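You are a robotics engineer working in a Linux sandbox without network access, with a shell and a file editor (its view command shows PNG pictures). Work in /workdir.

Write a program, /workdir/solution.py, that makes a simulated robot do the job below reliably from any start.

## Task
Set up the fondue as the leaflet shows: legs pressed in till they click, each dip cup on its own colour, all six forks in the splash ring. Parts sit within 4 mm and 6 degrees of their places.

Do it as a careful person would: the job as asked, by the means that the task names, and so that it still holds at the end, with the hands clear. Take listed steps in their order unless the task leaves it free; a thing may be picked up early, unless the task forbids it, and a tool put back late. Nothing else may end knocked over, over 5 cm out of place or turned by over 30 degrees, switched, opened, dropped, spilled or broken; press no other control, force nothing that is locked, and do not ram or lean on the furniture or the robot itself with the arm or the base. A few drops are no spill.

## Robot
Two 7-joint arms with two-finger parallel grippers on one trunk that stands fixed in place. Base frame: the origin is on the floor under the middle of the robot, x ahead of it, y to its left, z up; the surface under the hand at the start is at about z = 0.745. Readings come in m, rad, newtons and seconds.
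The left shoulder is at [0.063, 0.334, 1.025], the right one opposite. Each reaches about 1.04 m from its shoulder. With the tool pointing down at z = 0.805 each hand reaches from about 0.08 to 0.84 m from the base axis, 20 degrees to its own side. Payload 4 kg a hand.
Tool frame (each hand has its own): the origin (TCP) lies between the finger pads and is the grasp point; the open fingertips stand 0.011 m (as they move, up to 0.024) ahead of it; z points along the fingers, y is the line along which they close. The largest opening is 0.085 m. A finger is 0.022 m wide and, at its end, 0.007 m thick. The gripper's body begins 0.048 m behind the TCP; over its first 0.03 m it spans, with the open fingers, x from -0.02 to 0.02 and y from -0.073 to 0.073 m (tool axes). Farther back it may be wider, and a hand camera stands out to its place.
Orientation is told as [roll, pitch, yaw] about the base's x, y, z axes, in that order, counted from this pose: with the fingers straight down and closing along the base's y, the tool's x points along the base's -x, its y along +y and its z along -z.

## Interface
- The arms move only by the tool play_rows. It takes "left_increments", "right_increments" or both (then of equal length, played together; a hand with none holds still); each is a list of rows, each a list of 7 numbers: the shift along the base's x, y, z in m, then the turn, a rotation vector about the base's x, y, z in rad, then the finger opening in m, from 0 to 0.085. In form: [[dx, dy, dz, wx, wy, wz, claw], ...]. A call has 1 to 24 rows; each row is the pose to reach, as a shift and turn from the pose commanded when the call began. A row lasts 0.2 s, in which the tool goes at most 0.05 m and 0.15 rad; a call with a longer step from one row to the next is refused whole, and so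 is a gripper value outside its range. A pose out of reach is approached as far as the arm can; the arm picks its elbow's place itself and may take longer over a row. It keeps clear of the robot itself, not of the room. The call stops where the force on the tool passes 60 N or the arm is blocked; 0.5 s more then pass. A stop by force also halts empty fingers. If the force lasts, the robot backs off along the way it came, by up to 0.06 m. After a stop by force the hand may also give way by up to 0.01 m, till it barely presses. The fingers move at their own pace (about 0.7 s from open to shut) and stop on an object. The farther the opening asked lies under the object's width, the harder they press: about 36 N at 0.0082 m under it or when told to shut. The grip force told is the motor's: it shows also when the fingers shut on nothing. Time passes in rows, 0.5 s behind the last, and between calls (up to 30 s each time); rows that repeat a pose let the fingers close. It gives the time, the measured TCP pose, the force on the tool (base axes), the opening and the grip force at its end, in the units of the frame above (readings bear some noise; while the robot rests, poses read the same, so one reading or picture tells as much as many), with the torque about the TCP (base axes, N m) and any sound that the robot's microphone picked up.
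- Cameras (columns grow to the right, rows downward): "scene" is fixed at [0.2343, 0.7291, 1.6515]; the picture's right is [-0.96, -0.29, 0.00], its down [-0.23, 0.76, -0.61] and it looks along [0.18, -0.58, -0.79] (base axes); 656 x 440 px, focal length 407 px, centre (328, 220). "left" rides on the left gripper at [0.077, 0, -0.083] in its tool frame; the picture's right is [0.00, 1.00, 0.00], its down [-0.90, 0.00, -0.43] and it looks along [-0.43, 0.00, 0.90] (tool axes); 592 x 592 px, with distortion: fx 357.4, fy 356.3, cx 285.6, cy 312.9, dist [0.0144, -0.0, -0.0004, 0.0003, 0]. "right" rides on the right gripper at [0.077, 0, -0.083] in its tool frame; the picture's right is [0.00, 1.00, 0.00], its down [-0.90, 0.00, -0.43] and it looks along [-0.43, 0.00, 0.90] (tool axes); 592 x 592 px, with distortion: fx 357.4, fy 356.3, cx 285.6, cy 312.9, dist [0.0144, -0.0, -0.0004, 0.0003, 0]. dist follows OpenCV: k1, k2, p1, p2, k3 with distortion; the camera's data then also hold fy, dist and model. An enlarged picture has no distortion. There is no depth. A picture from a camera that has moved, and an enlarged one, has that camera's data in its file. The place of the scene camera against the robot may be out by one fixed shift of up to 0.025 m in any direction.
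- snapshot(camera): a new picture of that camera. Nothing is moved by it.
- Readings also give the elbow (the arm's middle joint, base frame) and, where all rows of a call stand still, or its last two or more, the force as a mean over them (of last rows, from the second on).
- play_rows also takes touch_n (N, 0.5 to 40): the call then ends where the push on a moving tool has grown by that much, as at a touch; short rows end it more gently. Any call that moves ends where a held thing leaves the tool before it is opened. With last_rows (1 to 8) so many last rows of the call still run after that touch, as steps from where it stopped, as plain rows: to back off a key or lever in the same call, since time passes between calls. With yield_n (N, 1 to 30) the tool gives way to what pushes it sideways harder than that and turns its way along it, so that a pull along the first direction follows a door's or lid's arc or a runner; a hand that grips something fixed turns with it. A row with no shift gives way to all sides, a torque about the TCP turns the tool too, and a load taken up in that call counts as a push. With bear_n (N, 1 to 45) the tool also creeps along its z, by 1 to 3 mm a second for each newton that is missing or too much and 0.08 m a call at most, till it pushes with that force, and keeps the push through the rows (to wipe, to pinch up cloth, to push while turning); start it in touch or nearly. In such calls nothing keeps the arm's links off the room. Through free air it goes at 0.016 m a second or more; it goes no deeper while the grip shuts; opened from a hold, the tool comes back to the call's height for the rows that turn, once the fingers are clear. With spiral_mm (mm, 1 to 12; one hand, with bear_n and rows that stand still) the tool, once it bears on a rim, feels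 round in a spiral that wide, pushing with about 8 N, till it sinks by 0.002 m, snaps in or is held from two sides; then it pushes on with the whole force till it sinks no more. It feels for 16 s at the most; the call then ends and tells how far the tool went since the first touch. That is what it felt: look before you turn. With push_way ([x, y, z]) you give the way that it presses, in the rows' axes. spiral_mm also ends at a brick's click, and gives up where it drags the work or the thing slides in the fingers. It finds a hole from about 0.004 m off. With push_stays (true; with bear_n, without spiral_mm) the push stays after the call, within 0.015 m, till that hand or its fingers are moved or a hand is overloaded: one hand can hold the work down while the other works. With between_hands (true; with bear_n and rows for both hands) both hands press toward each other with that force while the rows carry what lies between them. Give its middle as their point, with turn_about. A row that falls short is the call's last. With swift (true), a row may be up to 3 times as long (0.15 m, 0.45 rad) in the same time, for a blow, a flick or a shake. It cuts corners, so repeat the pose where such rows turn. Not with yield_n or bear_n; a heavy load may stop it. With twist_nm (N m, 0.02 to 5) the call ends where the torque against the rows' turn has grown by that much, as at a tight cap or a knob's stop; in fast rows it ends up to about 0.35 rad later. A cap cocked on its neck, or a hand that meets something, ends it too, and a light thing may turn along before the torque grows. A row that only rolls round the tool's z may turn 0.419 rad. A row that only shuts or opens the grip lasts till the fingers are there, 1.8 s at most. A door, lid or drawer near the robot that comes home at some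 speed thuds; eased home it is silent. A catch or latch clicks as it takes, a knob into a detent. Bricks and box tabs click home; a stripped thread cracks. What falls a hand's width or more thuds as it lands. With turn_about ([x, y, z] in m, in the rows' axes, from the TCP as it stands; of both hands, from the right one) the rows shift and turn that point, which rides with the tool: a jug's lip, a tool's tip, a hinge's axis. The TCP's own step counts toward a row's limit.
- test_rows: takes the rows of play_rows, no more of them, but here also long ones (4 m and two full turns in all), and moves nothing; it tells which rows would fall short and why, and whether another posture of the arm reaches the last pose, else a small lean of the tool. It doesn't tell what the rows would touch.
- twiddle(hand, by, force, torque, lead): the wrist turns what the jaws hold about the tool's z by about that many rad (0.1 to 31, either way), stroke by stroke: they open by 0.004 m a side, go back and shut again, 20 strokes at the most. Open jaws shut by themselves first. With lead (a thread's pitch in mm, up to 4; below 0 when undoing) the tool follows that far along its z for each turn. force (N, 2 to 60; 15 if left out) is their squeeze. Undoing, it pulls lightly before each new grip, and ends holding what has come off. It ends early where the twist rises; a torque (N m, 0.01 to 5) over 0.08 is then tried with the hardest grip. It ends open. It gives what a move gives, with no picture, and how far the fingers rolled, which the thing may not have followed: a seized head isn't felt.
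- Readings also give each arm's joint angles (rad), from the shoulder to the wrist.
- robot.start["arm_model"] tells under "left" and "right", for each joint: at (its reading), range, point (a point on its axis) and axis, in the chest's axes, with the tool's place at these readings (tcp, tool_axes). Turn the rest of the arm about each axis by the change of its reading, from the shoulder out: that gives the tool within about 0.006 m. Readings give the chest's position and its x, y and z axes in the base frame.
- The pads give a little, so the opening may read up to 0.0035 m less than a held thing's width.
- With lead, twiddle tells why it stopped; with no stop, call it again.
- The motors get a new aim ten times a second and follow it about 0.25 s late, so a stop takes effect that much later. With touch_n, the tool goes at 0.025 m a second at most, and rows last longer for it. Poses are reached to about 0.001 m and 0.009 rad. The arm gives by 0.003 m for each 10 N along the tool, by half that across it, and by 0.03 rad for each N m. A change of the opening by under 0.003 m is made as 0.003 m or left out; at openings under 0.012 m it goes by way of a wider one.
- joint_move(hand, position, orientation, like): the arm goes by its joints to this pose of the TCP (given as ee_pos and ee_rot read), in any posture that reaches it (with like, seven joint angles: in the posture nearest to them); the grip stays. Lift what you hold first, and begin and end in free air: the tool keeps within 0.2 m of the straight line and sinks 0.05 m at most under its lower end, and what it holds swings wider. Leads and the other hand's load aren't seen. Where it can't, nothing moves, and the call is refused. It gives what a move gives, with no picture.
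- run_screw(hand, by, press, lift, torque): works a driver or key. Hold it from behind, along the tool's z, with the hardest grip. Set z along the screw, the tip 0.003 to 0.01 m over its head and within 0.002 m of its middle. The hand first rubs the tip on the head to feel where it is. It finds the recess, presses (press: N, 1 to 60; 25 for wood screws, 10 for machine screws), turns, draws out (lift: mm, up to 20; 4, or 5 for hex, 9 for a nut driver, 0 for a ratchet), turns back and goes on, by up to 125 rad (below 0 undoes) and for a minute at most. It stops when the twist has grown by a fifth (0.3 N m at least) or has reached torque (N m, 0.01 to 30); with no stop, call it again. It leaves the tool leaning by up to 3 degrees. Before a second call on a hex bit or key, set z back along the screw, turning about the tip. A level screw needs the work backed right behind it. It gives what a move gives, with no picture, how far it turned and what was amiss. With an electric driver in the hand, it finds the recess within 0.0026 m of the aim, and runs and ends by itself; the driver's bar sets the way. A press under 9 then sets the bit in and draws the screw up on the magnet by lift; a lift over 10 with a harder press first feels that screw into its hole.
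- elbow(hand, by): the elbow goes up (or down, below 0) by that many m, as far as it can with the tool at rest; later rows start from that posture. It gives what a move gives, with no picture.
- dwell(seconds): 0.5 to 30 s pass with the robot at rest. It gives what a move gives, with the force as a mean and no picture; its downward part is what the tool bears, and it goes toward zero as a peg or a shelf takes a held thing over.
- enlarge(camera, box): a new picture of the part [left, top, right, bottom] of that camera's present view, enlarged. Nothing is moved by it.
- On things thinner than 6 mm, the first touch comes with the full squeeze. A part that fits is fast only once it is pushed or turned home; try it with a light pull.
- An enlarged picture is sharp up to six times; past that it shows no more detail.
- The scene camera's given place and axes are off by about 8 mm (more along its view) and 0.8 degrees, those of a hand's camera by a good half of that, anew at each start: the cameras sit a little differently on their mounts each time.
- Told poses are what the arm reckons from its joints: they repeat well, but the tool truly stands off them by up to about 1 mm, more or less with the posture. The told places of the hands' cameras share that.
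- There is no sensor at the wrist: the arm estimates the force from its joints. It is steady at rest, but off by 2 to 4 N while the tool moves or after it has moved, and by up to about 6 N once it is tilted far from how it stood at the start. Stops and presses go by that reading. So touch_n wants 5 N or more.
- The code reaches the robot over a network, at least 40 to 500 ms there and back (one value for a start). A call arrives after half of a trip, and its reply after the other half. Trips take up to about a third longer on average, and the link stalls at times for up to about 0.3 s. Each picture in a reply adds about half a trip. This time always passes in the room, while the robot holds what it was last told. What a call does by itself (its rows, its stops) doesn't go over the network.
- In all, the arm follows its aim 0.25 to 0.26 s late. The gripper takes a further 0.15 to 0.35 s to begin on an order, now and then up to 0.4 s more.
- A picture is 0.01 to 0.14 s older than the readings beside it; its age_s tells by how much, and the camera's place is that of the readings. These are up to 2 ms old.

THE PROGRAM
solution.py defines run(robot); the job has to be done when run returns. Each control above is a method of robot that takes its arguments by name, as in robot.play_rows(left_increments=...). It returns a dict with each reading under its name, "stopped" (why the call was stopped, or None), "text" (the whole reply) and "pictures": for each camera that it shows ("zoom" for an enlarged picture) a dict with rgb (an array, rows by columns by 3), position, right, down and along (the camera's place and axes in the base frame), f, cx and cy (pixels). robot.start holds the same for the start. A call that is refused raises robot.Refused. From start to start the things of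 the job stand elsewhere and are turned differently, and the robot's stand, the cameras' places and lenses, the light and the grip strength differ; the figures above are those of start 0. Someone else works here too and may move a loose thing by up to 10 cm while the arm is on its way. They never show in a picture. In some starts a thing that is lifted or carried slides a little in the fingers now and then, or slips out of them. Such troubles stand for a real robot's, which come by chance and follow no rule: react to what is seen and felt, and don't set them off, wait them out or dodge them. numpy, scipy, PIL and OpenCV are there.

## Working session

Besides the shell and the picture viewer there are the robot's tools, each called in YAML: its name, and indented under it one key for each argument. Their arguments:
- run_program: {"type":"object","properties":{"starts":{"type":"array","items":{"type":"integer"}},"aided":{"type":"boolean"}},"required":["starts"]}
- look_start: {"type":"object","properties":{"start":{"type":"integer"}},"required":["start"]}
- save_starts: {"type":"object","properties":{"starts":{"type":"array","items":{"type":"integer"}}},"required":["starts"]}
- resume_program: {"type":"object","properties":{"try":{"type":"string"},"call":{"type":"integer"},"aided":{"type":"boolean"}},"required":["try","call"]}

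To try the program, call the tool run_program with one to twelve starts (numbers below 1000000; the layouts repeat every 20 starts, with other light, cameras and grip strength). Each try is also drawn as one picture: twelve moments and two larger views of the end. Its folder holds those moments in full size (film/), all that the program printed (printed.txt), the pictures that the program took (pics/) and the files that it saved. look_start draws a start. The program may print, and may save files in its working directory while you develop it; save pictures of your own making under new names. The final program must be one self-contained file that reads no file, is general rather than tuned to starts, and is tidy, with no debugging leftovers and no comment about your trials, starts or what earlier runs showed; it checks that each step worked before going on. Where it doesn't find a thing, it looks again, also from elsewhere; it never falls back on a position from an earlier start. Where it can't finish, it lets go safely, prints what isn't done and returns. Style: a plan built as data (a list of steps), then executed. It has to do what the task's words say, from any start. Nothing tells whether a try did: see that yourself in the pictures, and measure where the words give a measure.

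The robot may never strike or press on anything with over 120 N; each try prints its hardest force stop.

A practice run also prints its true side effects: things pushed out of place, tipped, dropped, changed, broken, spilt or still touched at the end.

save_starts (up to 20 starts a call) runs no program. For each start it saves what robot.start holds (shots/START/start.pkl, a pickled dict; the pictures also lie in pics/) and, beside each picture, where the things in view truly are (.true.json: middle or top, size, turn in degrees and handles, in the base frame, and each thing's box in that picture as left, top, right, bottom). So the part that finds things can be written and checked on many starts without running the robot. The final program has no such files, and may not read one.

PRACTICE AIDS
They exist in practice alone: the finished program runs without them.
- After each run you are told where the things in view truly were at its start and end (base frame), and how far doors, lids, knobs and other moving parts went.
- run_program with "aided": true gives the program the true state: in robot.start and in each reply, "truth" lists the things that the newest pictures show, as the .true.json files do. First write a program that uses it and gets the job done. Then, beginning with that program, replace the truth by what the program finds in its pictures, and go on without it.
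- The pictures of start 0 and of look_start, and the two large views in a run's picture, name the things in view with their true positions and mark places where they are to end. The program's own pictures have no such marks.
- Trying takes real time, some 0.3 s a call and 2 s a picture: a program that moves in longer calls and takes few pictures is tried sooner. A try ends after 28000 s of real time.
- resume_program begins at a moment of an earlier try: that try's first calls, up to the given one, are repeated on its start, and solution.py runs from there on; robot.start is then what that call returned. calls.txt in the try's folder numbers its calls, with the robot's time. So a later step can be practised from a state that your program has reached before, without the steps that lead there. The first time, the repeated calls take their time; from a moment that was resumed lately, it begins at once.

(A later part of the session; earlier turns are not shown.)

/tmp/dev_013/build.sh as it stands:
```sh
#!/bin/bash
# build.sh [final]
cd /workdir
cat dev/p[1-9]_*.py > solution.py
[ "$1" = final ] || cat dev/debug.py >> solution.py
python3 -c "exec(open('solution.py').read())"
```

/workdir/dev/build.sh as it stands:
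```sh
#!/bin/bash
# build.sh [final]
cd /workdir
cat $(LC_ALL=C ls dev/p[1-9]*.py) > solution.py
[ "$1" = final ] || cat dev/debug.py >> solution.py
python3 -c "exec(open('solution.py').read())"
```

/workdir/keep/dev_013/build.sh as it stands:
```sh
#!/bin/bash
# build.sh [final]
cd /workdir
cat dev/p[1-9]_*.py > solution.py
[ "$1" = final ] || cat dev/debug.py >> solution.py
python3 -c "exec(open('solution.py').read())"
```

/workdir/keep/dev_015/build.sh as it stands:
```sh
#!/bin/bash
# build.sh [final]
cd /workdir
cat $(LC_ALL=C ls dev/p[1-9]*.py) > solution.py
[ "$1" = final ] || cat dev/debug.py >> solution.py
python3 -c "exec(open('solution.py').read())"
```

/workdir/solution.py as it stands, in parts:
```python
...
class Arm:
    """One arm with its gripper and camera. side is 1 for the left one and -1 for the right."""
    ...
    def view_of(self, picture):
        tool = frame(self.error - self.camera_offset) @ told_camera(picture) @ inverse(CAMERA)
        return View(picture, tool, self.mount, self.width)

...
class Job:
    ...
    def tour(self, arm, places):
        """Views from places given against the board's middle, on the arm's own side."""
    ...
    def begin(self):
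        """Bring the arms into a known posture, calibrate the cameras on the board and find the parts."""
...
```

```bash
cd /workdir; cat dev/p6_room.py
```

```text
# ---------------------------------------------------------------- the plan

@dataclass(frozen=True)
class Step:
    """Put one part in its seat. Lengths are in mm."""
    name: str
    kind: Kind
    host: str                 # the part that takes it
    level: float              # height of its foot above the table
    spots: tuple = ((0, 0),)  # where it may go, in the host's frame
    yaw: float = 0.0          # how it is turned against the board
    colour: str = ""
    clicks: bool = False

    @property
    def sort(self):
        return self.kind, self.colour


PLAN = [
    Step("burner cup", BURNER, "board", 8),
    Step("flame regulator", REGULATOR, "burner cup", 35),
    *[Step(f"leg {number}", LEG, "board", 8, tuple(LEG_SEATS), clicks=True) for number in (1, 2, 3)],
    *[Step(f"{colour} dip cup", CUP, "board", 8, tuple(CUP_SEATS), colour=colour) for colour in TINTS],
    Step("pot ring", POT_RING, "board", 76.7),
    Step("pot", POT, "pot ring", 81, yaw=20 * DEG),
    Step("splash ring", SPLASH_RING, "pot", 159.7),
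    *[Step(f"fork {number}", FORK, "splash ring", 99, tuple(SLEEVES)) for number in range(1, 7)],
]


# ---------------------------------------------------------------- ways to hold a part

@dataclass
class Grasp:
    pose: np.ndarray  # of the tool in the part's frame
    width: float      # of the part between the pads
    opening: float    # of the fingers before and after
    cost: float = 0.0

    @property
    def hand(self):
        return hand_points(self.opening)


@dataclass
class Move:
    """A part, who takes it and how, and where it is set down."""
    cost: float = np.inf
    thing: Thing = None
    arm: Arm = None
    grasp: Grasp = None
    goal: np.ndarray = None
    to_seat: bool = False


def hover_height(kind):
    return kind.entry * MM + 0.025


def look_height(kind):
    return kind.top - kind.grip[0] * MM + 0.04


def lift_height(kind):
    return max(kind.top + 0.02, 0.06)


def tool_on(contact, axes, width, depth):
    """The tool's pose with its fingertips that deep past the contact point."""
    return frame(contact - axes[:, 2] * (fingertip(width) - depth), axes)


def usual_grasps(kind):
    """The grasps from above on a standing part, with the pads on its grip."""
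    grasps, width = [], kind.width * MM
    bearings = DEG * np.array(kind.bearings if kind.folds else [0])
    for lean, bearing, flip in product(DEG * np.array([0, 10, -10, 20, -20, 30]), bearings, (1, -1) if kind.wall else (1,)):
        contact = MM * np.array([kind.wall * np.cos(bearing), kind.wall * np.sin(bearing), np.mean(kind.grip)])
        depth = (np.ptp(kind.grip) / 2 * MM - 0.011 * abs(np.sin(lean))) / np.cos(lean)
        tool = tool_on(contact, hand_axes(bearing + flip * np.pi / 2, lean), width, depth)
        handle_out_of_sight = 1 - np.cos(yaw_of(tool)) if kind.folds == 1 else 0
        grasps.append(Grasp(tool, width, width + 0.02, abs(lean) * (8 if kind.wall else 2.5) + handle_out_of_sight))
    return grasps


def rescue_grasps(kind, holds):
    """The grasps across a round part's axis from any direction, for one that has fallen or is hemmed in."""
    grasps = []
    for (rank, (level, width)), lean, depth, slack in product(
            enumerate(MM * np.array(holds)), DEG * np.arange(0, 360, 15), MM * np.array([9, 5, 1, -3.5]), (7 * MM, 3 * MM)):
        bite = depth * abs(np.sin(lean)) + 0.011 * abs(np.cos(lean))
        if bite > 4 * MM:
            tool = tool_on(level * UP, hand_axes(0, lean), width, depth)
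            cost = 0.5 * rank + 150 * (9 * MM - depth) + 400 * (7 * MM - slack)
            grasps.append(Grasp(tool, width, max(width, kind.width * MM) + 2 * slack, cost))
    return grasps


def end_grasps(kind):
    """The grasps by both ends, for a leg that lies too close to something for a finger to get between."""
    grasps = []
    for way, lean, aside in product((1, -1), DEG * np.array([0, 15, -15]), MM * np.array([0, 5, -5])):
        axes = turn((0, np.pi / 2, 0)) @ hand_axes(way * np.pi / 2, lean)
        tool = tool_on(np.array([0, aside, kind.top / 2]), axes, kind.top, 4.5 * MM - 0.011 * abs(np.sin(lean)))
        grasps.append(Grasp(tool, kind.top, WIDEST, 3 + 200 * abs(aside)))
    return grasps


# ---------------------------------------------------------------- what stands where

WALL_BESIDE_BOARD = 0.58
TRUNK_FRONT = 0.12
REACH_ACROSS = 0.27  # how far past the board's middle a hand stays clear of the other arm
AT_SEAT = 0.02
FAR_OFF, FAR_TURNED = 3.5 * MM, 4 * DEG


class Room:
    """The board with what has been put on it, the loose parts and what else is in the way."""

    def __init__(self, board):
        self.board = Thing(BOARD, board)
        self.placed = {"board": self.board}
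        self.loose, self.holders, self.seat_colours = [], [], {}
        x, self.middle = board[:2, 3]
        self.wall = self.middle - WALL_BESIDE_BOARD
        self.table = (x - 0.24, x + 0.46, self.wall, self.middle + 0.64)
        self.leaflet = upright(x + 0.27, self.middle, TABLE)

    @property
    def things(self):
        return [*self.placed.values(), *self.loose]

    def known_blocks(self):
        """Convex blocks round the leaflet and the parts that are accounted for."""
        leaflet = [(x, y, z) for x, z in ((0.006, 0.01), (0.155, 0.27), (0.17, 0.01)) for y in (-0.215, 0.215)]
        return [block for thing in self.things for block in thing.blocks()] + [carry(self.leaflet, leaflet)]

    def move_board(self, pose):
        change = pose @ inverse(self.board.pose)
        for thing in self.placed.values():
            thing.pose = change @ thing.pose

    def seat(self, step, spot):
        host = self.placed[step.host].pose
        facing = yaw_of(host if any(spot) else self.board.pose)
        return upright(*host[:2, 3], TABLE, facing) @ upright(*MM * np.array([*spot, step.level]), step.yaw)

    def seats(self, step):
        return [self.seat(step, spot) for spot in step.spots if self.seat_colours.get(spot, "") == step.colour]

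    def seat_near(self, step, pose):
        return min(self.seats(step), key=lambda seat: gap(seat, pose))

    def free_seats(self, step):
        taken = [other.pose for other in self.placed.values() if other.kind is step.kind]
        return [seat for seat in self.seats(step) if all(gap(seat, pose) > AT_SEAT for pose in taken)]

    def seats_for(self, step, thing):
        """The free seat that the thing is in already, then the farthest, so that the way to the others stays open."""
        return sorted(self.free_seats(step), key=lambda seat: (gap(seat, thing.pose) > AT_SEAT, -gap(seat, thing.pose)))

    def sits_right(self, step, thing):
        """Whether the thing is well within the task's limits of one of the step's seats."""
        kind, seat = thing.kind, self.seat_near(step, thing.pose)
        off = np.linalg.norm(carry(thing.pose - seat, (0, 0, kind.top / 2)))
        turned = abs(wrap(yaw_of(thing.pose) - yaw_of(seat), 2 * np.pi / kind.folds)) if kind.folds else 0
        return off < FAR_OFF and max(turned, tilt_of(thing.pose)) < FAR_TURNED

    def settle(self, step, thing):
        self.loose.remove(thing)
        self.placed[step.name] = thing

    def missing(self):
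        """How many parts of each sort are still needed and not accounted for."""
        needed = Counter(step.sort for step in PLAN if step.name not in self.placed)
        return needed - Counter(thing.sort for thing in self.loose)

    def note_holders(self):
        """Legs and forks that stand in a row tell where their rack and their block are."""
        for thing, other in permutations(self.loose, 2):
            in_row = thing.kind is other.kind and 0.04 < gap(thing.pose, other.pose) < 0.055
            if in_row and thing.kind.holder and not self.in_holder(thing):
                dx, dy, _ = other.middle - thing.middle
                top = TABLE + thing.kind.holder * MM
                self.holders.append(Footprint(*thing.pose[:2, 3], np.arctan2(dy, dx), 0.023, 0.023, 0.002, top))

    def in_holder(self, thing):
        return any(np.linalg.norm(thing.pose[:2, 3] - holder[:2]) < 4 * MM for holder in self.holders)

    def obstacles(self, but=None):
        board = Footprint(*self.board.pose[:2, 3], yaw_of(self.board.pose), 0.148, 0.086, 0.012, TABLE + BOARD_TOP * MM)
        parts = [footprint for thing in self.things if thing is not but for footprint in thing.footprints()]
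        return np.array([board, *self.holders, *parts])

    def clearances(self, points, obstacles):
        """How far each point stays from the obstacles, the leaflet, the wall and the robot's trunk."""
        x, y, yaw, half_length, half_width, radius, top = obstacles.T
        dx, dy, cos, sin = points[:, :1] - x, points[:, 1:2] - y, np.cos(yaw), np.sin(yaw)
        along, across = np.abs(dx * cos + dy * sin) - half_length, np.abs(dy * cos - dx * sin) - half_width
        beside = np.where(np.minimum(along, across) > 0, np.hypot(along, across), np.maximum(along, across)) - radius
        x, y, z = carry(inverse(self.leaflet), points).T
        leaflet = np.max([z * np.sin(30 * DEG) - x * np.cos(30 * DEG), np.abs(y) - 0.215, z - 0.27], 0)
        return np.min([np.maximum(beside, points[:, 2:] - top).min(1, initial=1.0), leaflet,
                       points[:, 1] - self.wall, points[:, 0] - TRUNK_FRONT], 0)

    def clearance(self, points, obstacles):
        return self.clearances(points, obstacles).min()

    def within_side(self, arm, points):
        return (arm.side * (self.middle - points[..., 1])).max() < REACH_ACROSS

    def awkwardness(self, arm, tool, rise, hand, obstacles):
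        """The cost of coming down from rise above to this pose; infinite if it cannot be done."""
        points = carry(tool, hand)
        if tool[2, 2] > -0.45 or abs(tool[2, 1]) > 0.3 or points[:, 2].min() < TABLE + MM:
            return np.inf
        ease = min(arm.ease(tool), arm.ease(raised(tool, rise)))
        if ease < 0 or not self.within_side(arm, carry(tool, [(0, 0, 0), (0, 0, -WRIST)])):
            return np.inf
        room = self.clearance(points, obstacles[obstacles[:, -1] > points[:, 2].min() - 0.7 * MM])
        if room < 0.7 * MM:
            return np.inf
        crossing = max(0, -arm.side * tool[1, 3] - 0.1)
        roll = abs(arm.posture(tool)[6] - arm.posture(arm.aim)[6])
        return (8 * max(0, 1 - room / 0.02) ** 2 + 1.5 * max(0, 1 - ease / 0.3) ** 2 + 12 * crossing + 0.25 * roll
                + 15 * abs(tool[2, 1]) + 6 * max(0, tool[2, 2] + 0.7))

    def best_goal(self, arm, kind, grasp, goals, obstacles):
        """The handiest of the goals (each a cost and a pose) for a part that is held so, with its whole cost."""
        best = np.inf, None
        for cost, goal in goals:
            if cost < best[0]:
                cost += self.awkwardness(arm, goal @ grasp.pose, hover_height(kind), grasp.hand, obstacles)
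                best = (cost, goal) if cost < best[0] else best
        return best

    def best_move(self, arms, thing, grasps, rolls, goals, obstacles, tried=()):
        """The cheapest move to one of the goals, unlike the tried ones. Each grasp may be turned by the rolls."""
        picks = []
        for (index, grasp), roll, arm in product(enumerate(grasps), rolls, arms):
            tool = thing.pose @ roll @ grasp.pose
            if tool[2, 2] < 0 and abs(tool[2, 1]) < 0.3:
                cost = grasp.cost + self.awkwardness(arm, tool, lift_height(thing.kind), grasp.hand, obstacles)
                cost += sum(2 * max(0, 1 - np.abs(tool - before).max()) for used, before in tried if used is arm)
                picks.append((cost, index, arm, roll))
        best, ends = Move(), {}
        for cost, index, arm, roll in sorted(picks, key=lambda pick: pick[0]):
            if cost >= best.cost:
                break
            grasp = grasps[index]
            if (index, arm) not in ends:
                ends[index, arm] = self.best_goal(arm, thing.kind, grasp, goals, obstacles)
            more, goal = ends[index, arm]
            if cost + more < best.cost:
                best = Move(cost + more, thing, arm, replace(grasp, pose=roll @ grasp.pose), goal @ inverse(roll))
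        return best

    def move_to_seat(self, arms, thing, seats, obstacles, tried=()):
        """The best move straight into a seat. Of the parts that have fallen, only legs and forks can make it."""
        kind = thing.kind
        goals = [(20 * rank, seat @ turned) for rank, seat in enumerate(seats) for turned in turns(kind.folds or 24)]
        if thing.fallen:
            grasps = rescue_grasps(kind, kind.holds[:1]) if kind.holder else []
        else:
            grasps = usual_grasps(kind)
        move = self.best_move(arms, thing, grasps, turns(1 if kind.folds else 24), goals, obstacles, tried)
        return replace(move, to_seat=True)

    def move_to_open(self, arms, thing, seats, obstacles, tried):
        """The best move to an open spot: to stand the part up there, or else to lay it ready for that."""
        kind = thing.kind
        grasps = rescue_grasps(kind, kind.holds) + (end_grasps(kind) if kind is LEG else [])

        def onward(thing, spot, tried=()):
            if kind.holder:
                return self.move_to_seat(arms, thing, seats, obstacles, tried)
            standing = [(0, upright(*spot, TABLE) @ turned) for turned in turns(12)]
            return self.best_move(arms, thing, grasps, turns(24), standing, obstacles, tried)

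        for spot in self.open_spots(thing, obstacles):
            move = Move() if kind.holder else onward(thing, spot, tried)
            if move.cost == np.inf:
                lying = []
                for yaw in DEG * np.arange(0, 360, 45):
                    pose = tipped(kind, (*spot, 0), yaw, kind.lies_at * DEG)
                    pose = raised(pose, TABLE - lowest(kind, pose))
                    cost = onward(Thing(kind, pose), spot).cost
                    lying += [(cost, pose @ turned) for turned in turns(2)]
                move = self.best_move(arms, thing, grasps, turns(24), lying, obstacles, tried)
            if move.cost < np.inf:
                return move
        return Move()

    def open_spots(self, thing, obstacles):
        """The three best places on the bare table: with room round them, in easy reach and near the thing."""
        near_edge = self.table[0] + 0.04
        x, y = np.mgrid[near_edge + 0.1:0.72:0.02, self.wall + 0.18:self.middle + 0.52:0.02]
        points = np.stack([x.ravel(), y.ravel(), np.full(x.size, TABLE)], 1)
        room = self.clearances(points, obstacles + Footprint(0, 0, 0, 0, 0, 0, top=1)).reshape(x.shape)
        score = np.minimum(room, 0.12) - 0.05 * np.hypot(x - thing.middle[0], y - thing.middle[1]) - 0.1 * abs(x - 0.48)
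        peaks = np.flatnonzero((score == maximum_filter(score, 7)) & (room > thing.kind.radius + 0.03))
        return points[peaks[np.argsort(-score.ravel()[peaks])[:3]], :2]

    def route(self, arm, goal, points):
        """Two poses, above the hand and above the goal, between which the points pass over everything."""
        obstacles = self.obstacles()

        def room(poses):
            return min(self.clearance(carry(pose, points), obstacles) for pose in poses)

        ends, routes = (arm.aim, goal), []
        for level in TABLE + np.arange(0.10, 0.36, 0.02):
            tops = [arm.within_reach(raised(end, max(0, level - carry(end, points)[:, 2].min()))) for end in ends]
            if all(top is not None for top in tops):
                spare = min(room(arm.swing_path(*tops)) - min(0.03, room(tops) if level > TABLE + 0.3 else 1), *[
                    room(np.linspace(end, top, 8)) - min(0.03, room([end])) + 2 * MM for end, top in zip(ends, tops)])
                if spare >= 0:
                    return tops
                routes.append((spare, tops))
        spare, tops = max(routes, key=lambda route: route[0], default=(-1, None))
        if spare < -0.02:
            raise Failed("there is no free way for the hand")
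        return tops
```

```bash
cd /workdir; cat dev/p7_job.py
```

```text
# ---------------------------------------------------------------- doing the job

FIRST_LOOKS = [(0.42, 0.12, 1.08), (0.55, 0.05, 1.10), (0.36, -0.02, 1.10), (0.45, 0.25, 1.10)]
SURVEY = [(-0.04, 0.08, 1.08), (0.17, 0.08, 1.06), (0.2, 0.30, 1.07), (0.0, 0.33, 1.10)]
BEYOND_DOUBT, PLAIN, STRAY_SURE = 0.7, 0.55, 0.42
TOUCH = 7
TRIES = 9


class Job:
    def __init__(self, robot):
        self.readings = dict(robot.start)
        self.arms = [Arm(robot, self.readings, "left", 1), Arm(robot, self.readings, "right", -1)]
        self.room = None
        self.busy = None  # the arm that is away from its rest
        self.move = None  # the move that it makes
        self.load = None  # the part that it holds, with its pose in the tool frame
        self.tried = []   # the arms and tool poses with which this step has been tried
        self.tours = 0

    # ------------------------------------------------------------ getting about

    def rest_pose(self, arm):
        return arm.facing(0.33, self.room.middle + 0.44 * arm.side if self.room else 0.33 * arm.side, 1.14)

    def rest(self):
        if self.busy:
            self.travel(self.busy, self.rest_pose(self.busy))
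            self.busy = None

    def travel(self, arm, goal, opening=None):
        """Bring the hand to the goal over the top of what stands between; the fingers are set up there."""
        if self.busy is not arm:
            self.rest()
            self.busy = arm
        points = hand_points(round(max(arm.width, opening or 0), 3))
        up, over = self.room.route(arm, goal, np.vstack([points, *(self.load.blocks() if self.load else [])]))
        for go, pose in ((arm.move, up), (arm.swing, over), (arm.move, goal)):
            if np.abs(pose - arm.aim).max() > 1e-4:
                there = go(pose) or (not arm.stopped and arm.move(pose))
                self.check_hold(arm)
                if not there:
                    raise Failed("the arm was stopped on its way")
            if opening and pose is up and abs(arm.width - min(opening, WIDEST)) > 3 * MM:
                arm.grip(opening)

    def check_hold(self, arm):
        if self.load and arm.width < 0.5 * self.move.grasp.width:
            self.load = None
            raise Failed("the part has slipped out of the fingers")

    # ------------------------------------------------------------ looking

    def tour(self, arm, places):
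        """Views from places given against the board's middle, on the arm's own side."""
        x, y = self.room.board.pose[:2, 3]
        views = []
        for ahead, aside, height, *twist in places:
            self.travel(arm, arm.facing(x + ahead, y + aside * arm.side, height, *twist), WIDEST)
            views.append(arm.look())
        return views

    def look_over(self):
        """Views of the whole table, each time from somewhat different places."""
        self.tours += 1
        ahead, aside = around(5, 0.05)[2 * self.tours % 5]
        places = [(x + ahead, y + aside, z, 0.4 + 0.4 * (self.tours % 3)) for x, y, z in SURVEY]
        arms = sorted(self.arms, key=lambda arm: arm is not self.busy)
        views = self.tour(arms[0], places) + self.tour(arms[1], places)
        if not self.follow_board(views):
            self.search_board(views)
        return views

    def look_round(self, place):
        """Close views of a place from all sides."""
        room, views = self.room, []
        arm = max(self.arms, key=lambda arm: arm.side * (place[1] - room.middle) + 0.2 * (arm is self.busy))
        for twist in (0.4, 1.9, 3.4, 4.9):
            for height in np.arange(0.13, 0.3, 0.02):
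                pose = arm.facing(*place + height * UP, twist, back=0.04)
                if pose is not None and room.clearance(carry(pose, hand_points(WIDEST)), room.obstacles()) > 0.03:
                    self.travel(arm, pose, WIDEST)
                    views.append(arm.look())
                    break
        if not views:
            raise Failed("the hand cannot get near enough to look")
        return views

    def sights_of(self, thing, views):
        """The views without what stands in front of this thing."""
        sights = []
        for view in views:
            eye = view.camera[:3, 3]
            points = carry(thing.pose, thing.kind.shape.outline(carry(inverse(thing.pose), eye), 0.4)[0][0])
            if view.shows(view.project(points)).any() or view is views[0]:
                blocks = [block for other in self.room.things if other is not thing
                          for block in other.blocks_before(points, eye)]
                blocks += [carry(view.tool, block) for block in self.load.blocks()] if self.load else []
                sights.append(view.without(blocks))
        return sights

    def measure(self, views, thing, twist=np.pi):
        """Bring a standing thing's pose up to date. Tells whether it is there, or None if the views cannot tell."""
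        kind, views = thing.kind, self.sights_of(thing, views)
        if agreement(views, kind.shape, thing.pose)[1] < 0.3:
            return None
        pose, _ = locate(views, kind, thing.pose, 4 * MM, twist)
        pose, support = fit(views, kind.shape, pose, (2 * MM, 2 * MM, MM, 0.02, 0.02, 0.03 if kind.folds else 1e-5),
                            frame(carry(pose, (0, 0, kind.top / 2))))
        thing.sureness = sureness_of(views, kind, pose, support)
        if thing.sureness > SURE:
            thing.pose = pose
        return bool(thing.sureness > SURE)

    # ------------------------------------------------------------ the board

    def begin(self):
        """Bring the arms into a known posture, calibrate the cameras on the board and find the parts."""
        for arm in self.arms[::-1]:
            arm.move(raised(arm.aim, max(0.0, 1.1 - arm.aim[2, 3])))
            arm.swing(self.rest_pose(arm))
        self.busy = arm = self.arms[0]
        for place in FIRST_LOOKS:
            arm.swing(arm.facing(*place))
            board = find_board(arm.look())
            if board is not None:
                break
        else:
            raise Failed("the board was not found")
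        self.room = room = Room(board)
        views = self.calibrated_views(self.arms[0]) + self.calibrated_views(self.arms[1])
        room.seat_colours = {spot: colour_of(tint(views, room.board.pose @ upright(*MM * np.array(spot), 0), 6, 8))
                             for spot in CUP_SEATS}
        if len(set(room.seat_colours.values())) < len(CUP_SEATS):
            raise Failed("the colours on the board could not be told apart")
        room.leaflet = find_leaflet(views, room.board.pose)
        room.loose = [thing for thing in self.find_standing(views) if thing.sureness > PLAIN]
        if room.missing():
            self.find_standing(self.look_over())

    def calibrated_views(self, arm):
        """Calibrate the arm's camera. The second arm is also made to agree with the first on the board's place."""
        views, board = self.tour(arm, [(0, 0, 1.0, 2.1), (0, 0, 1.0, 0.4)] + SURVEY), self.room.board
        arm.mount, pose = calibrate(views, board.pose)
        if arm is self.arms[0]:
            board.pose = pose
        else:
            arm.error = difference(board.pose, pose)[0]
            arm.aim = frame(arm.error) @ arm.aim
        return [arm.view_of(view.picture) for view in views]

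    def follow_board(self, views):
        """Bring the board's pose up to date; False if the views show that it has gone."""
        board = self.room.board
        views = self.sights_of(board, views)
        if agreement(views, BOARD.shape, board.pose)[1] < 0.1:
            return True
        found, _ = best_near(views, BOARD.shape, board.pose, (3 * MM, 3 * MM, 0, 0, 0, 0.02),
                             (0.75 * MM, 0.75 * MM, 1, 1, 1, 0.005))
        pose, support = better_fit(views, BOARD.shape, board.pose, found, (MM, MM, 1e-5, 1e-5, 1e-5, 0.005))
        if support > SURE:
            self.room.move_board(pose)
        return support > SURE

    def search_board(self, views):
        before = self.room.board.pose
        pose, _ = best_near(views, BOARD.shape, before, (0.12, 0.12, 0, 0, 0, 0.5), (6 * MM, 6 * MM, 1, 1, 1, 0.04))
        self.room.move_board(fit(views, BOARD.shape, pose, ON_TABLE, reaches=(5 * MM, *WIDE_REACHES))[0])
        if not self.follow_board(views):
            self.room.move_board(before)
            raise Failed("the board was not found again")

    # ------------------------------------------------------------ keeping track of the parts

    def find_standing(self, views):
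        """Add the missing parts that stand on the table or in their holders. Gives those."""
        room = self.room
        built = [block for thing in room.placed.values() for block in thing.blocks()]
        found = recognise([view.without(built) for view in views], room.missing(), room.table, room.loose)
        room.loose += found
        room.note_holders()
        return found

    def examine(self, sort, place):
        """Look closely at a place; if a part of this sort is there, however it lies, add it."""
        views = [view.without(self.room.known_blocks()) for view in self.look_round(place)]
        thing = however_it_lies(views, sort, place)
        if thing.sureness > STRAY_SURE:
            if not thing.fallen:
                thing.pose, _ = locate(views, thing.kind, thing.pose, 3 * MM, np.pi)
            self.room.loose.append(thing)

    def suspects(self, sort, views, known):
        """Places where a missing part may lie, the likeliest first."""
        yield from (thing.middle for thing in known if thing.sort == sort)
        views = [view.without(self.room.known_blocks()) for view in views]
        guesses = [however_it_lies(views, sort, place) for place in coloured_places(views, sort, self.room.table, 8)]
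        yield from (thing.middle for thing in sorted(guesses, key=lambda thing: -thing.sureness)[:3])

    def survey(self, step):
        """Take stock after a mishap, and search for this step's part if it is missing."""
        room, views = self.room, self.look_over()
        room.loose = [thing for thing in room.loose if thing.fallen or self.measure(views, thing) is not False]
        for seat in room.free_seats(step):
            seated = Thing(step.kind, seat, step.colour)
            if room.missing()[step.sort] and self.measure(views, seated) and self.inspect(step, seated):
                room.loose += [seated] if seated.sureness > PLAIN else []
        doubtful = [thing for thing in room.loose if thing.fallen and thing.sort == step.sort]
        doubtful += [thing for thing in self.find_standing(views)
                     if thing.kind.all_round and thing.sureness < BEYOND_DOUBT and not room.in_holder(thing)]
        room.loose = [thing for thing in room.loose if thing not in doubtful]
        if step.kind.all_round and room.missing()[step.sort]:
            for place in self.suspects(step.sort, views, doubtful):
                self.examine(step.sort, place)
                if not room.missing()[step.sort]:
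                    break

    def glance(self, step, thing):
        """Whether one view plainly shows the thing sitting right. How the pot is turned takes more than one."""
        if thing.kind is POT:
            return False
        views, before = [self.busy.look()], thing.pose
        if self.measure(views, thing, 0.15) and thing.sureness > PLAIN and self.room.sits_right(step, thing):
            return turned_so(self.sights_of(thing, views), thing.kind, thing.pose)
        thing.pose = before
        return False

    def inspect(self, step, thing):
        """Whether close views from all sides show the thing, and show it sitting right."""
        views = self.look_round(thing.middle)
        self.follow_board(views)
        return self.measure(views, thing) and self.room.sits_right(step, thing)

    # ------------------------------------------------------------ handling a part

    def take(self, move):
        arm, thing, grasp, kind = move.arm, move.thing, move.grasp, move.thing.kind
        self.tried.append((arm, thing.pose @ grasp.pose))
        self.travel(arm, raised(thing.pose @ grasp.pose, look_height(kind)), grasp.opening)
        if not thing.fallen:
            pose, sureness = locate(self.sights_of(thing, [arm.look()]), kind, thing.pose, 4 * MM, 0.06)
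            if sureness < SURE:
                self.room.loose.remove(thing)
                raise Failed("the part is not where it was")
            moved, thing.pose = gap(pose, thing.pose), pose
            if moved > 2 * MM:
                arm.move(raised(pose @ grasp.pose, look_height(kind) - 0.02))
        tool = thing.pose @ grasp.pose
        if not arm.move(tool, 0.005, touch_n=TOUCH):
            if arm.pose[2, 3] - tool[2, 3] > 2.5 * MM:
                raise Failed("the fingers met something on the way down")
            arm.move(raised(arm.aim, MM))
        arm.grip(0.0)
        if not 0.96 * grasp.width - 3 * MM < arm.width < max(grasp.width, kind.width * MM) + 3 * MM:
            arm.release(grasp.opening)
            raise Failed("the fingers did not close on the part")
        self.move, self.load = move, Thing(kind, inverse(arm.pose) @ thing.pose, thing.colour)
        self.room.loose.remove(thing)
        arm.move(raised(arm.aim, lift_height(kind)), 0.02)
        self.check_hold(arm)

    def measure_load(self, arm, view):
        """See how the part really sits in the fingers."""
        kind = self.load.kind
        shape = kind.in_hand or (kind.all_round if self.move.thing.fallen else kind.shape)
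        pose = view.tool @ self.load.pose
        pivot = view.tool @ frame((0, 0, fingertip(arm.width) - np.ptp(kind.grip) / 2 * MM))
        views = [view]
        if kind.in_hand:
            view = copy(view)
            view.clear, view.slopes = np.ones_like(view.clear), {}
            views = [view, arm.look_closely(view, carry(pose, [(0, 0, 0), (0, 0, 0.4 * kind.top)]))]
        spans = (5 * MM + 7 * MM * np.sin(tilt_of(self.load.pose)), 0, 12 * MM, kind.sway, 0.14, 0)
        steps = (MM, 1, MM, *[1.5 * MM / max(kind.top, kind.radius)] * 3)
        slid, _ = best_near(views[:1], shape, pose, spans, steps, pivot)
        spread = (2 * MM, MM, 2 * MM, 0.015, 0.03, 0.015 if kind.folds or self.move.thing.fallen else 1e-5)
        pose, support = better_fit(views, shape, pose, slid, spread, pivot, WIDE_REACHES[2:] + (0.4 * MM,))
        if support > SURE:
            self.load.pose = inverse(view.tool) @ pose

    def measure_host(self, step, view):
        """See where the seat really is."""
        if not self.follow_board([view]):
            raise Failed("the board is not where it was")
        host = self.room.placed[step.host]
        if host is not self.room.board:
            pose, support = fit(self.sights_of(host, [view]), host.kind.shape, host.pose,
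                                (MM, MM, 1e-5, 1e-5, 1e-5, 0.01 if host.kind.folds else 1e-5))
            if support > SURE:
                host.pose = pose

    def lower(self, arm, goal):
        """Lower the held part to the goal, till it touches."""
        kind, tool = self.load.kind, goal @ inverse(self.load.pose)
        if arm.move(raised(tool, (kind.entry + 8) * MM), 0.01):
            arm.move(raised(tool, -6 * MM), 0.005 if kind is FORK else 0.003, touch_n=TOUCH)
        self.check_hold(arm)

    def put(self, arm, step, goal):
        """Bring the held part into the seat at the goal."""
        kind, room = step.kind, self.room
        turned = inverse(room.seat_near(step, goal)) @ goal

        def seat():
            return room.seat_near(step, goal) @ turned

        def height_left():
            return carry(arm.pose @ self.load.pose - seat(), (0, 0, kind.top / 2))[2]

        self.travel(arm, raised(seat(), hover_height(kind)) @ inverse(self.load.pose))
        for attempt in range(4):
            view = arm.look()
            self.measure_load(arm, view)
            self.measure_host(step, view)
            self.lower(arm, seat())
            if height_left() > 4 * MM and attempt > 1 and kind is not FORK:
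                arm.feel_in()
            if height_left() < 4 * MM:
                return
            arm.move(raised(arm.aim, hover_height(kind) - height_left()), 0.02)
            self.check_hold(arm)
        raise Failed("the part does not go into its seat")

    def press_home(self, arm):
        """Press the held leg in till it clicks; if it slides in upright fingers, press on its shoulder."""
        leg = arm.pose @ self.load.pose
        if not arm.heard_click:
            arm.move(raised(arm.aim, -0.018), 0.0015, touch_n=20)
        clicked = arm.heard_click
        for force in (24, 36):
            if not clicked and not self.move.thing.fallen:
                arm.release(self.move.grasp.opening)
                over_shoulder = tool_on(carry(leg, (LEG_SHOULDER + 5) * MM * UP), arm.aim[:3, :3], 0, 0)
                arm.move(over_shoulder, 0.01)
                arm.grip(0.0)
                arm.move(raised(arm.aim, -0.036), 0.0015, touch_n=force)
                clicked = arm.heard_click
        self.load.pose = inverse(arm.pose) @ leg
        return clicked

    def let_go(self, arm):
        thing, self.load = replace(self.load, pose=arm.pose @ self.load.pose), None
        arm.release(self.move.grasp.opening)
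        self.room.loose.append(thing)
        arm.move(raised(arm.aim, look_height(thing.kind)), 0.02)
        return thing

    def set_down(self, arm, goal):
        self.travel(arm, raised(goal, hover_height(self.load.kind)) @ inverse(self.load.pose))
        self.measure_load(arm, arm.look())
        self.lower(arm, goal)
        return self.let_go(arm)

    def put_back(self, arm):
        """Return the held part to where it came from, or else set it down under the hand."""
        try:
            self.set_down(arm, self.move.thing.pose)
        except Failed:
            if self.load:
                arm.move(raised(arm.aim, TABLE - arm.aim[2, 3]), 0.005, touch_n=TOUCH)
                self.let_go(arm)

    # ------------------------------------------------------------ one step

    def choose(self, step, things):
        """The next move for a step. A part that has fallen or is half in its seat comes first."""
        room, options = self.room, []
        for thing in things:
            plan = self.arms, thing, room.seats_for(step, thing), room.obstacles(but=thing), self.tried
            move = room.move_to_seat(*plan)
            if move.cost == np.inf and (thing.fallen or len(things) == 1):
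                move = room.move_to_open(*plan)
            urgent = thing.fallen or gap(room.seat_near(step, thing.pose), thing.pose) < AT_SEAT
            options += [(not urgent, move.cost, move)] if move.cost < np.inf else []
        if not options:
            raise Failed("no grasp reaches the part" if things else "the part was not found")
        return min(options, key=lambda option: option[:2])[2]

    def advance(self, step):
        """Make one move: bring the step's part into its seat, or at least into a handier pose."""
        room = self.room
        things = [thing for thing in room.loose if thing.sort == step.sort]
        for thing in things:
            if not step.clicks and room.sits_right(step, thing):
                return room.settle(step, thing)
        move = self.choose(step, things)
        self.take(move)
        arm = move.arm
        if not move.to_seat:
            thing = self.set_down(arm, move.goal)
            room.loose.remove(thing)
            return self.examine(thing.sort, thing.middle)
        self.put(arm, step, move.goal)
        clicked = step.clicks and self.press_home(arm)
        thing = self.let_go(arm)
        if step.clicks and not clicked:
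            raise Failed("the leg did not click")
        thing.pose = upright(*thing.pose[:2, 3], move.goal[2, 3], yaw_of(thing.pose))
        if not (self.glance(step, thing) or clicked or self.inspect(step, thing)):
            raise Failed("the part does not sit right")
        room.settle(step, thing)

    def accomplish(self, step):
        """Keep at a step till it is done, and take stock after each mishap."""
        self.tried, mishap = [], False
        for _ in range(TRIES):
            try:
                if mishap:
                    self.survey(step)
                mishap = False
                self.advance(step)
            except Failed as trouble:
                print(f"{step.name}: {trouble}")
                mishap = True
                if self.load:
                    self.put_back(self.busy)
            if step.name in self.room.placed:
                return
        raise Failed(f"gave up on the {step.name}")

    # ------------------------------------------------------------ the whole job

    def undone(self, plan):
        return [step for step in plan if not self.room or step.name not in self.room.placed]

    def review(self, plan):
        """Strike off the cups and forks that have left their seats."""
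        room, views = self.room, self.look_over()
        for step in plan:
            thing = room.placed[step.name]
            if step.kind in (CUP, FORK):
                in_order = self.measure(views, thing) is not False and room.sits_right(step, thing)
                if not (in_order or self.inspect(step, thing)):
                    print(f"{step.name}: it has left its seat")
                    del room.placed[step.name]
                    room.loose += [] if room.sits_right(step, thing) else [thing]

    def execute(self, plan):
        """Do the steps in their order, then look the result over and repeat what has come undone."""
        self.begin()
        for _ in range(3):
            if self.undone(plan):
                for step in self.undone(plan):
                    self.accomplish(step)
                self.review(plan)

    def withdraw(self):
        """Take the hands clear."""
        if self.room:
            try:
                self.rest()
            except Failed:
                self.busy.move(raised(self.busy.aim, 0.15))


def run(robot):
    job = Job(robot)
    try:
        job.execute(PLAN)
    except Failed as trouble:
        print("Stopped:", trouble)
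    job.withdraw()
    undone = [step.name for step in job.undone(PLAN)]
    print("Not done: " + ", ".join(undone) if undone else "The fondue is set up.")
```

```bash
cd /workdir; dev/build.sh; cat >> solution.py <<'EOF'

def _run(robot):
    job = Job(robot)
    data = []
    old = Arm.look
    def look(self):
        reply = self.robot.snapshot(camera=self.name)
        pic = reply['pictures'][self.name]
        n = self.name
        data.append(dict(name=n, before={k: v for k, v in self.readings.items() if k.startswith(n)}, reply={k: v for k, v in reply.items() if k != 'pictures'}, pic={k: v for k, v in pic.items() if k != 'rgb'}, n=_N[0] + 1))
        return self.view_of(pic)
    Arm.look = look
    job.begin()
    for arm in job.arms[::-1]:
        job.tour(arm, [(0, 0, 0.95, t) for t in (-0.5, 0.4, 1.4, 2.4, 3.4, 4.4)] + [(0.05, -0.1, 0.92, t) for t in (0.4, 3.4)])
    _pk.dump((data, {k: v for k, v in robot.start.items() if k != 'pictures'}, {c: {k: v for k, v in p.items() if k != 'rgb'} for c, p in robot.start['pictures'].items()}), open('told.pkl', 'wb'))
EOF
python3 -c "exec(open('solution.py').read())"; ls runs | tail -5; df -h /workdir | tail -1
```

```text
016_start26
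016_start27
017_start1
017_start4
017_start7
/dev/vda        252G  4.0G   78G   5% /
```

run_program:
  starts: [7,24]
  aided: true

```text
start 7: the program ran to its end; ended at 260 s after 64 calls; force stops 0; side effects: none; picture: runs/018_start7/film.png
truly, at the start (base frame, m): fondue board middle [0.482, -0.059, 0.755], turned -94.0 degrees; burner cup middle [0.34, 0.162, 0.762], turned 24.0 degrees; flame regulator middle [0.451, 0.165, 0.756], turned -106.0 degrees; pot ring middle [0.369, 0.329, 0.751], turned -21.0 degrees; fondue pot middle [0.371, -0.379, 0.787], turned -92.0 degrees; splash ring middle [0.637, 0.342, 0.756], turned -71.0 degrees; fondue fork middle [0.495, -0.342, 0.842], turned -85.0 degrees; fondue fork middle [0.499, -0.387, 0.842], turned -85.0 degrees; fondue fork middle [0.502, -0.431, 0.842], turned -85.0 degrees; fondue fork middle [0.545, -0.338, 0.842], turned -85.0 degrees; fondue fork middle [0.549, -0.383, 0.842], turned -85.0 degrees; fondue fork middle [0.552, -0.428, 0.842], turned -85.0 degrees; green dip cup middle [0.674, -0.153, 0.765], turned 142.0 degrees; yellow dip cup middle [0.742, 0.178, 0.765], turned 67.0 degrees; blue dip cup middle [0.678, -0.001, 0.765], turned 158.0 degrees; white dip cup middle [0.664, -0.312, 0.765], turned -151.0 degrees
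truly, at the end (base frame, m): fondue board middle [0.482, -0.059, 0.755], turned -94.0 degrees; burner cup middle [0.34, 0.162, 0.762], turned 24.0 degrees; flame regulator middle [0.451, 0.165, 0.756], turned -106.0 degrees; pot ring middle [0.369, 0.329, 0.751], turned -21.0 degrees; fondue pot middle [0.371, -0.379, 0.787], turned -92.0 degrees; splash ring middle [0.637, 0.342, 0.756], turned -71.0 degrees; fondue fork middle [0.495, -0.342, 0.842], turned -85.0 degrees; fondue fork middle [0.499, -0.387, 0.842], turned -85.0 degrees; fondue fork middle [0.502, -0.431, 0.842], turned -85.0 degrees; fondue fork middle [0.545, -0.338, 0.842], turned -85.0 degrees; fondue fork middle [0.549, -0.383, 0.842], turned -85.0 degrees; fondue fork middle [0.552, -0.428, 0.842], turned -85.0 degrees; green dip cup middle [0.674, -0.153, 0.765], turned 142.0 degrees; yellow dip cup middle [0.742, 0.178, 0.765], turned 67.0 degrees; blue dip cup middle [0.678, -0.001, 0.765], turned 158.0 degrees; white dip cup middle [0.664, -0.312, 0.765], turned -151.0 degrees

start 24: the program ran to its end; ended at 269 s after 82 calls; force stops 0; side effects: none; picture: runs/018_start24/film.png
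truly, at the start (base frame, m): fondue board middle [0.459, 0.1, 0.755], turned -86.0 degrees; burner cup middle [0.354, 0.406, 0.762], turned 37.0 degrees; flame regulator middle [0.451, 0.325, 0.756], turned -122.0 degrees; pot ring middle [0.362, 0.566, 0.751], turned -5.0 degrees; fondue pot middle [0.378, -0.335, 0.787], turned -78.0 degrees; splash ring middle [0.58, 0.478, 0.756], turned 49.0 degrees; fondue fork middle [0.518, -0.181, 0.842], turned -93.0 degrees; fondue fork middle [0.516, -0.225, 0.842], turned -93.0 degrees; fondue fork middle [0.514, -0.27, 0.842], turned -93.0 degrees; fondue fork middle [0.568, -0.183, 0.842], turned -93.0 degrees; fondue fork middle [0.566, -0.228, 0.842], turned -93.0 degrees; fondue fork middle [0.564, -0.273, 0.842], turned -93.0 degrees; green dip cup middle [0.294, 0.059, 0.765], turned 25.0 degrees; yellow dip cup middle [0.615, 0.157, 0.765], turned -88.0 degrees; blue dip cup middle [0.654, -0.064, 0.765], turned -163.0 degrees; white dip cup middle [0.657, -0.227, 0.765], turned -62.0 degrees
truly, at the end (base frame, m): fondue board middle [0.459, 0.1, 0.755], turned -86.0 degrees; burner cup middle [0.354, 0.406, 0.762], turned 37.0 degrees; flame regulator middle [0.451, 0.325, 0.756], turned -122.0 degrees; pot ring middle [0.362, 0.566, 0.751], turned -5.0 degrees; fondue pot middle [0.378, -0.335, 0.787], turned -78.0 degrees; splash ring middle [0.58, 0.478, 0.756], turned 49.0 degrees; fondue fork middle [0.518, -0.181, 0.842], turned -93.0 degrees; fondue fork middle [0.516, -0.225, 0.842], turned -93.0 degrees; fondue fork middle [0.514, -0.27, 0.842], turned -93.0 degrees; fondue fork middle [0.568, -0.183, 0.842], turned -93.0 degrees; fondue fork middle [0.566, -0.228, 0.842], turned -93.0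 degrees; fondue fork middle [0.564, -0.273, 0.842], turned -93.0 degrees; green dip cup middle [0.294, 0.059, 0.765], turned 25.0 degrees; yellow dip cup middle [0.615, 0.157, 0.765], turned -88.0 degrees; blue dip cup middle [0.654, -0.064, 0.765], turned -163.0 degrees; white dip cup middle [0.657, -0.227, 0.765], turned -62.0 degrees
```

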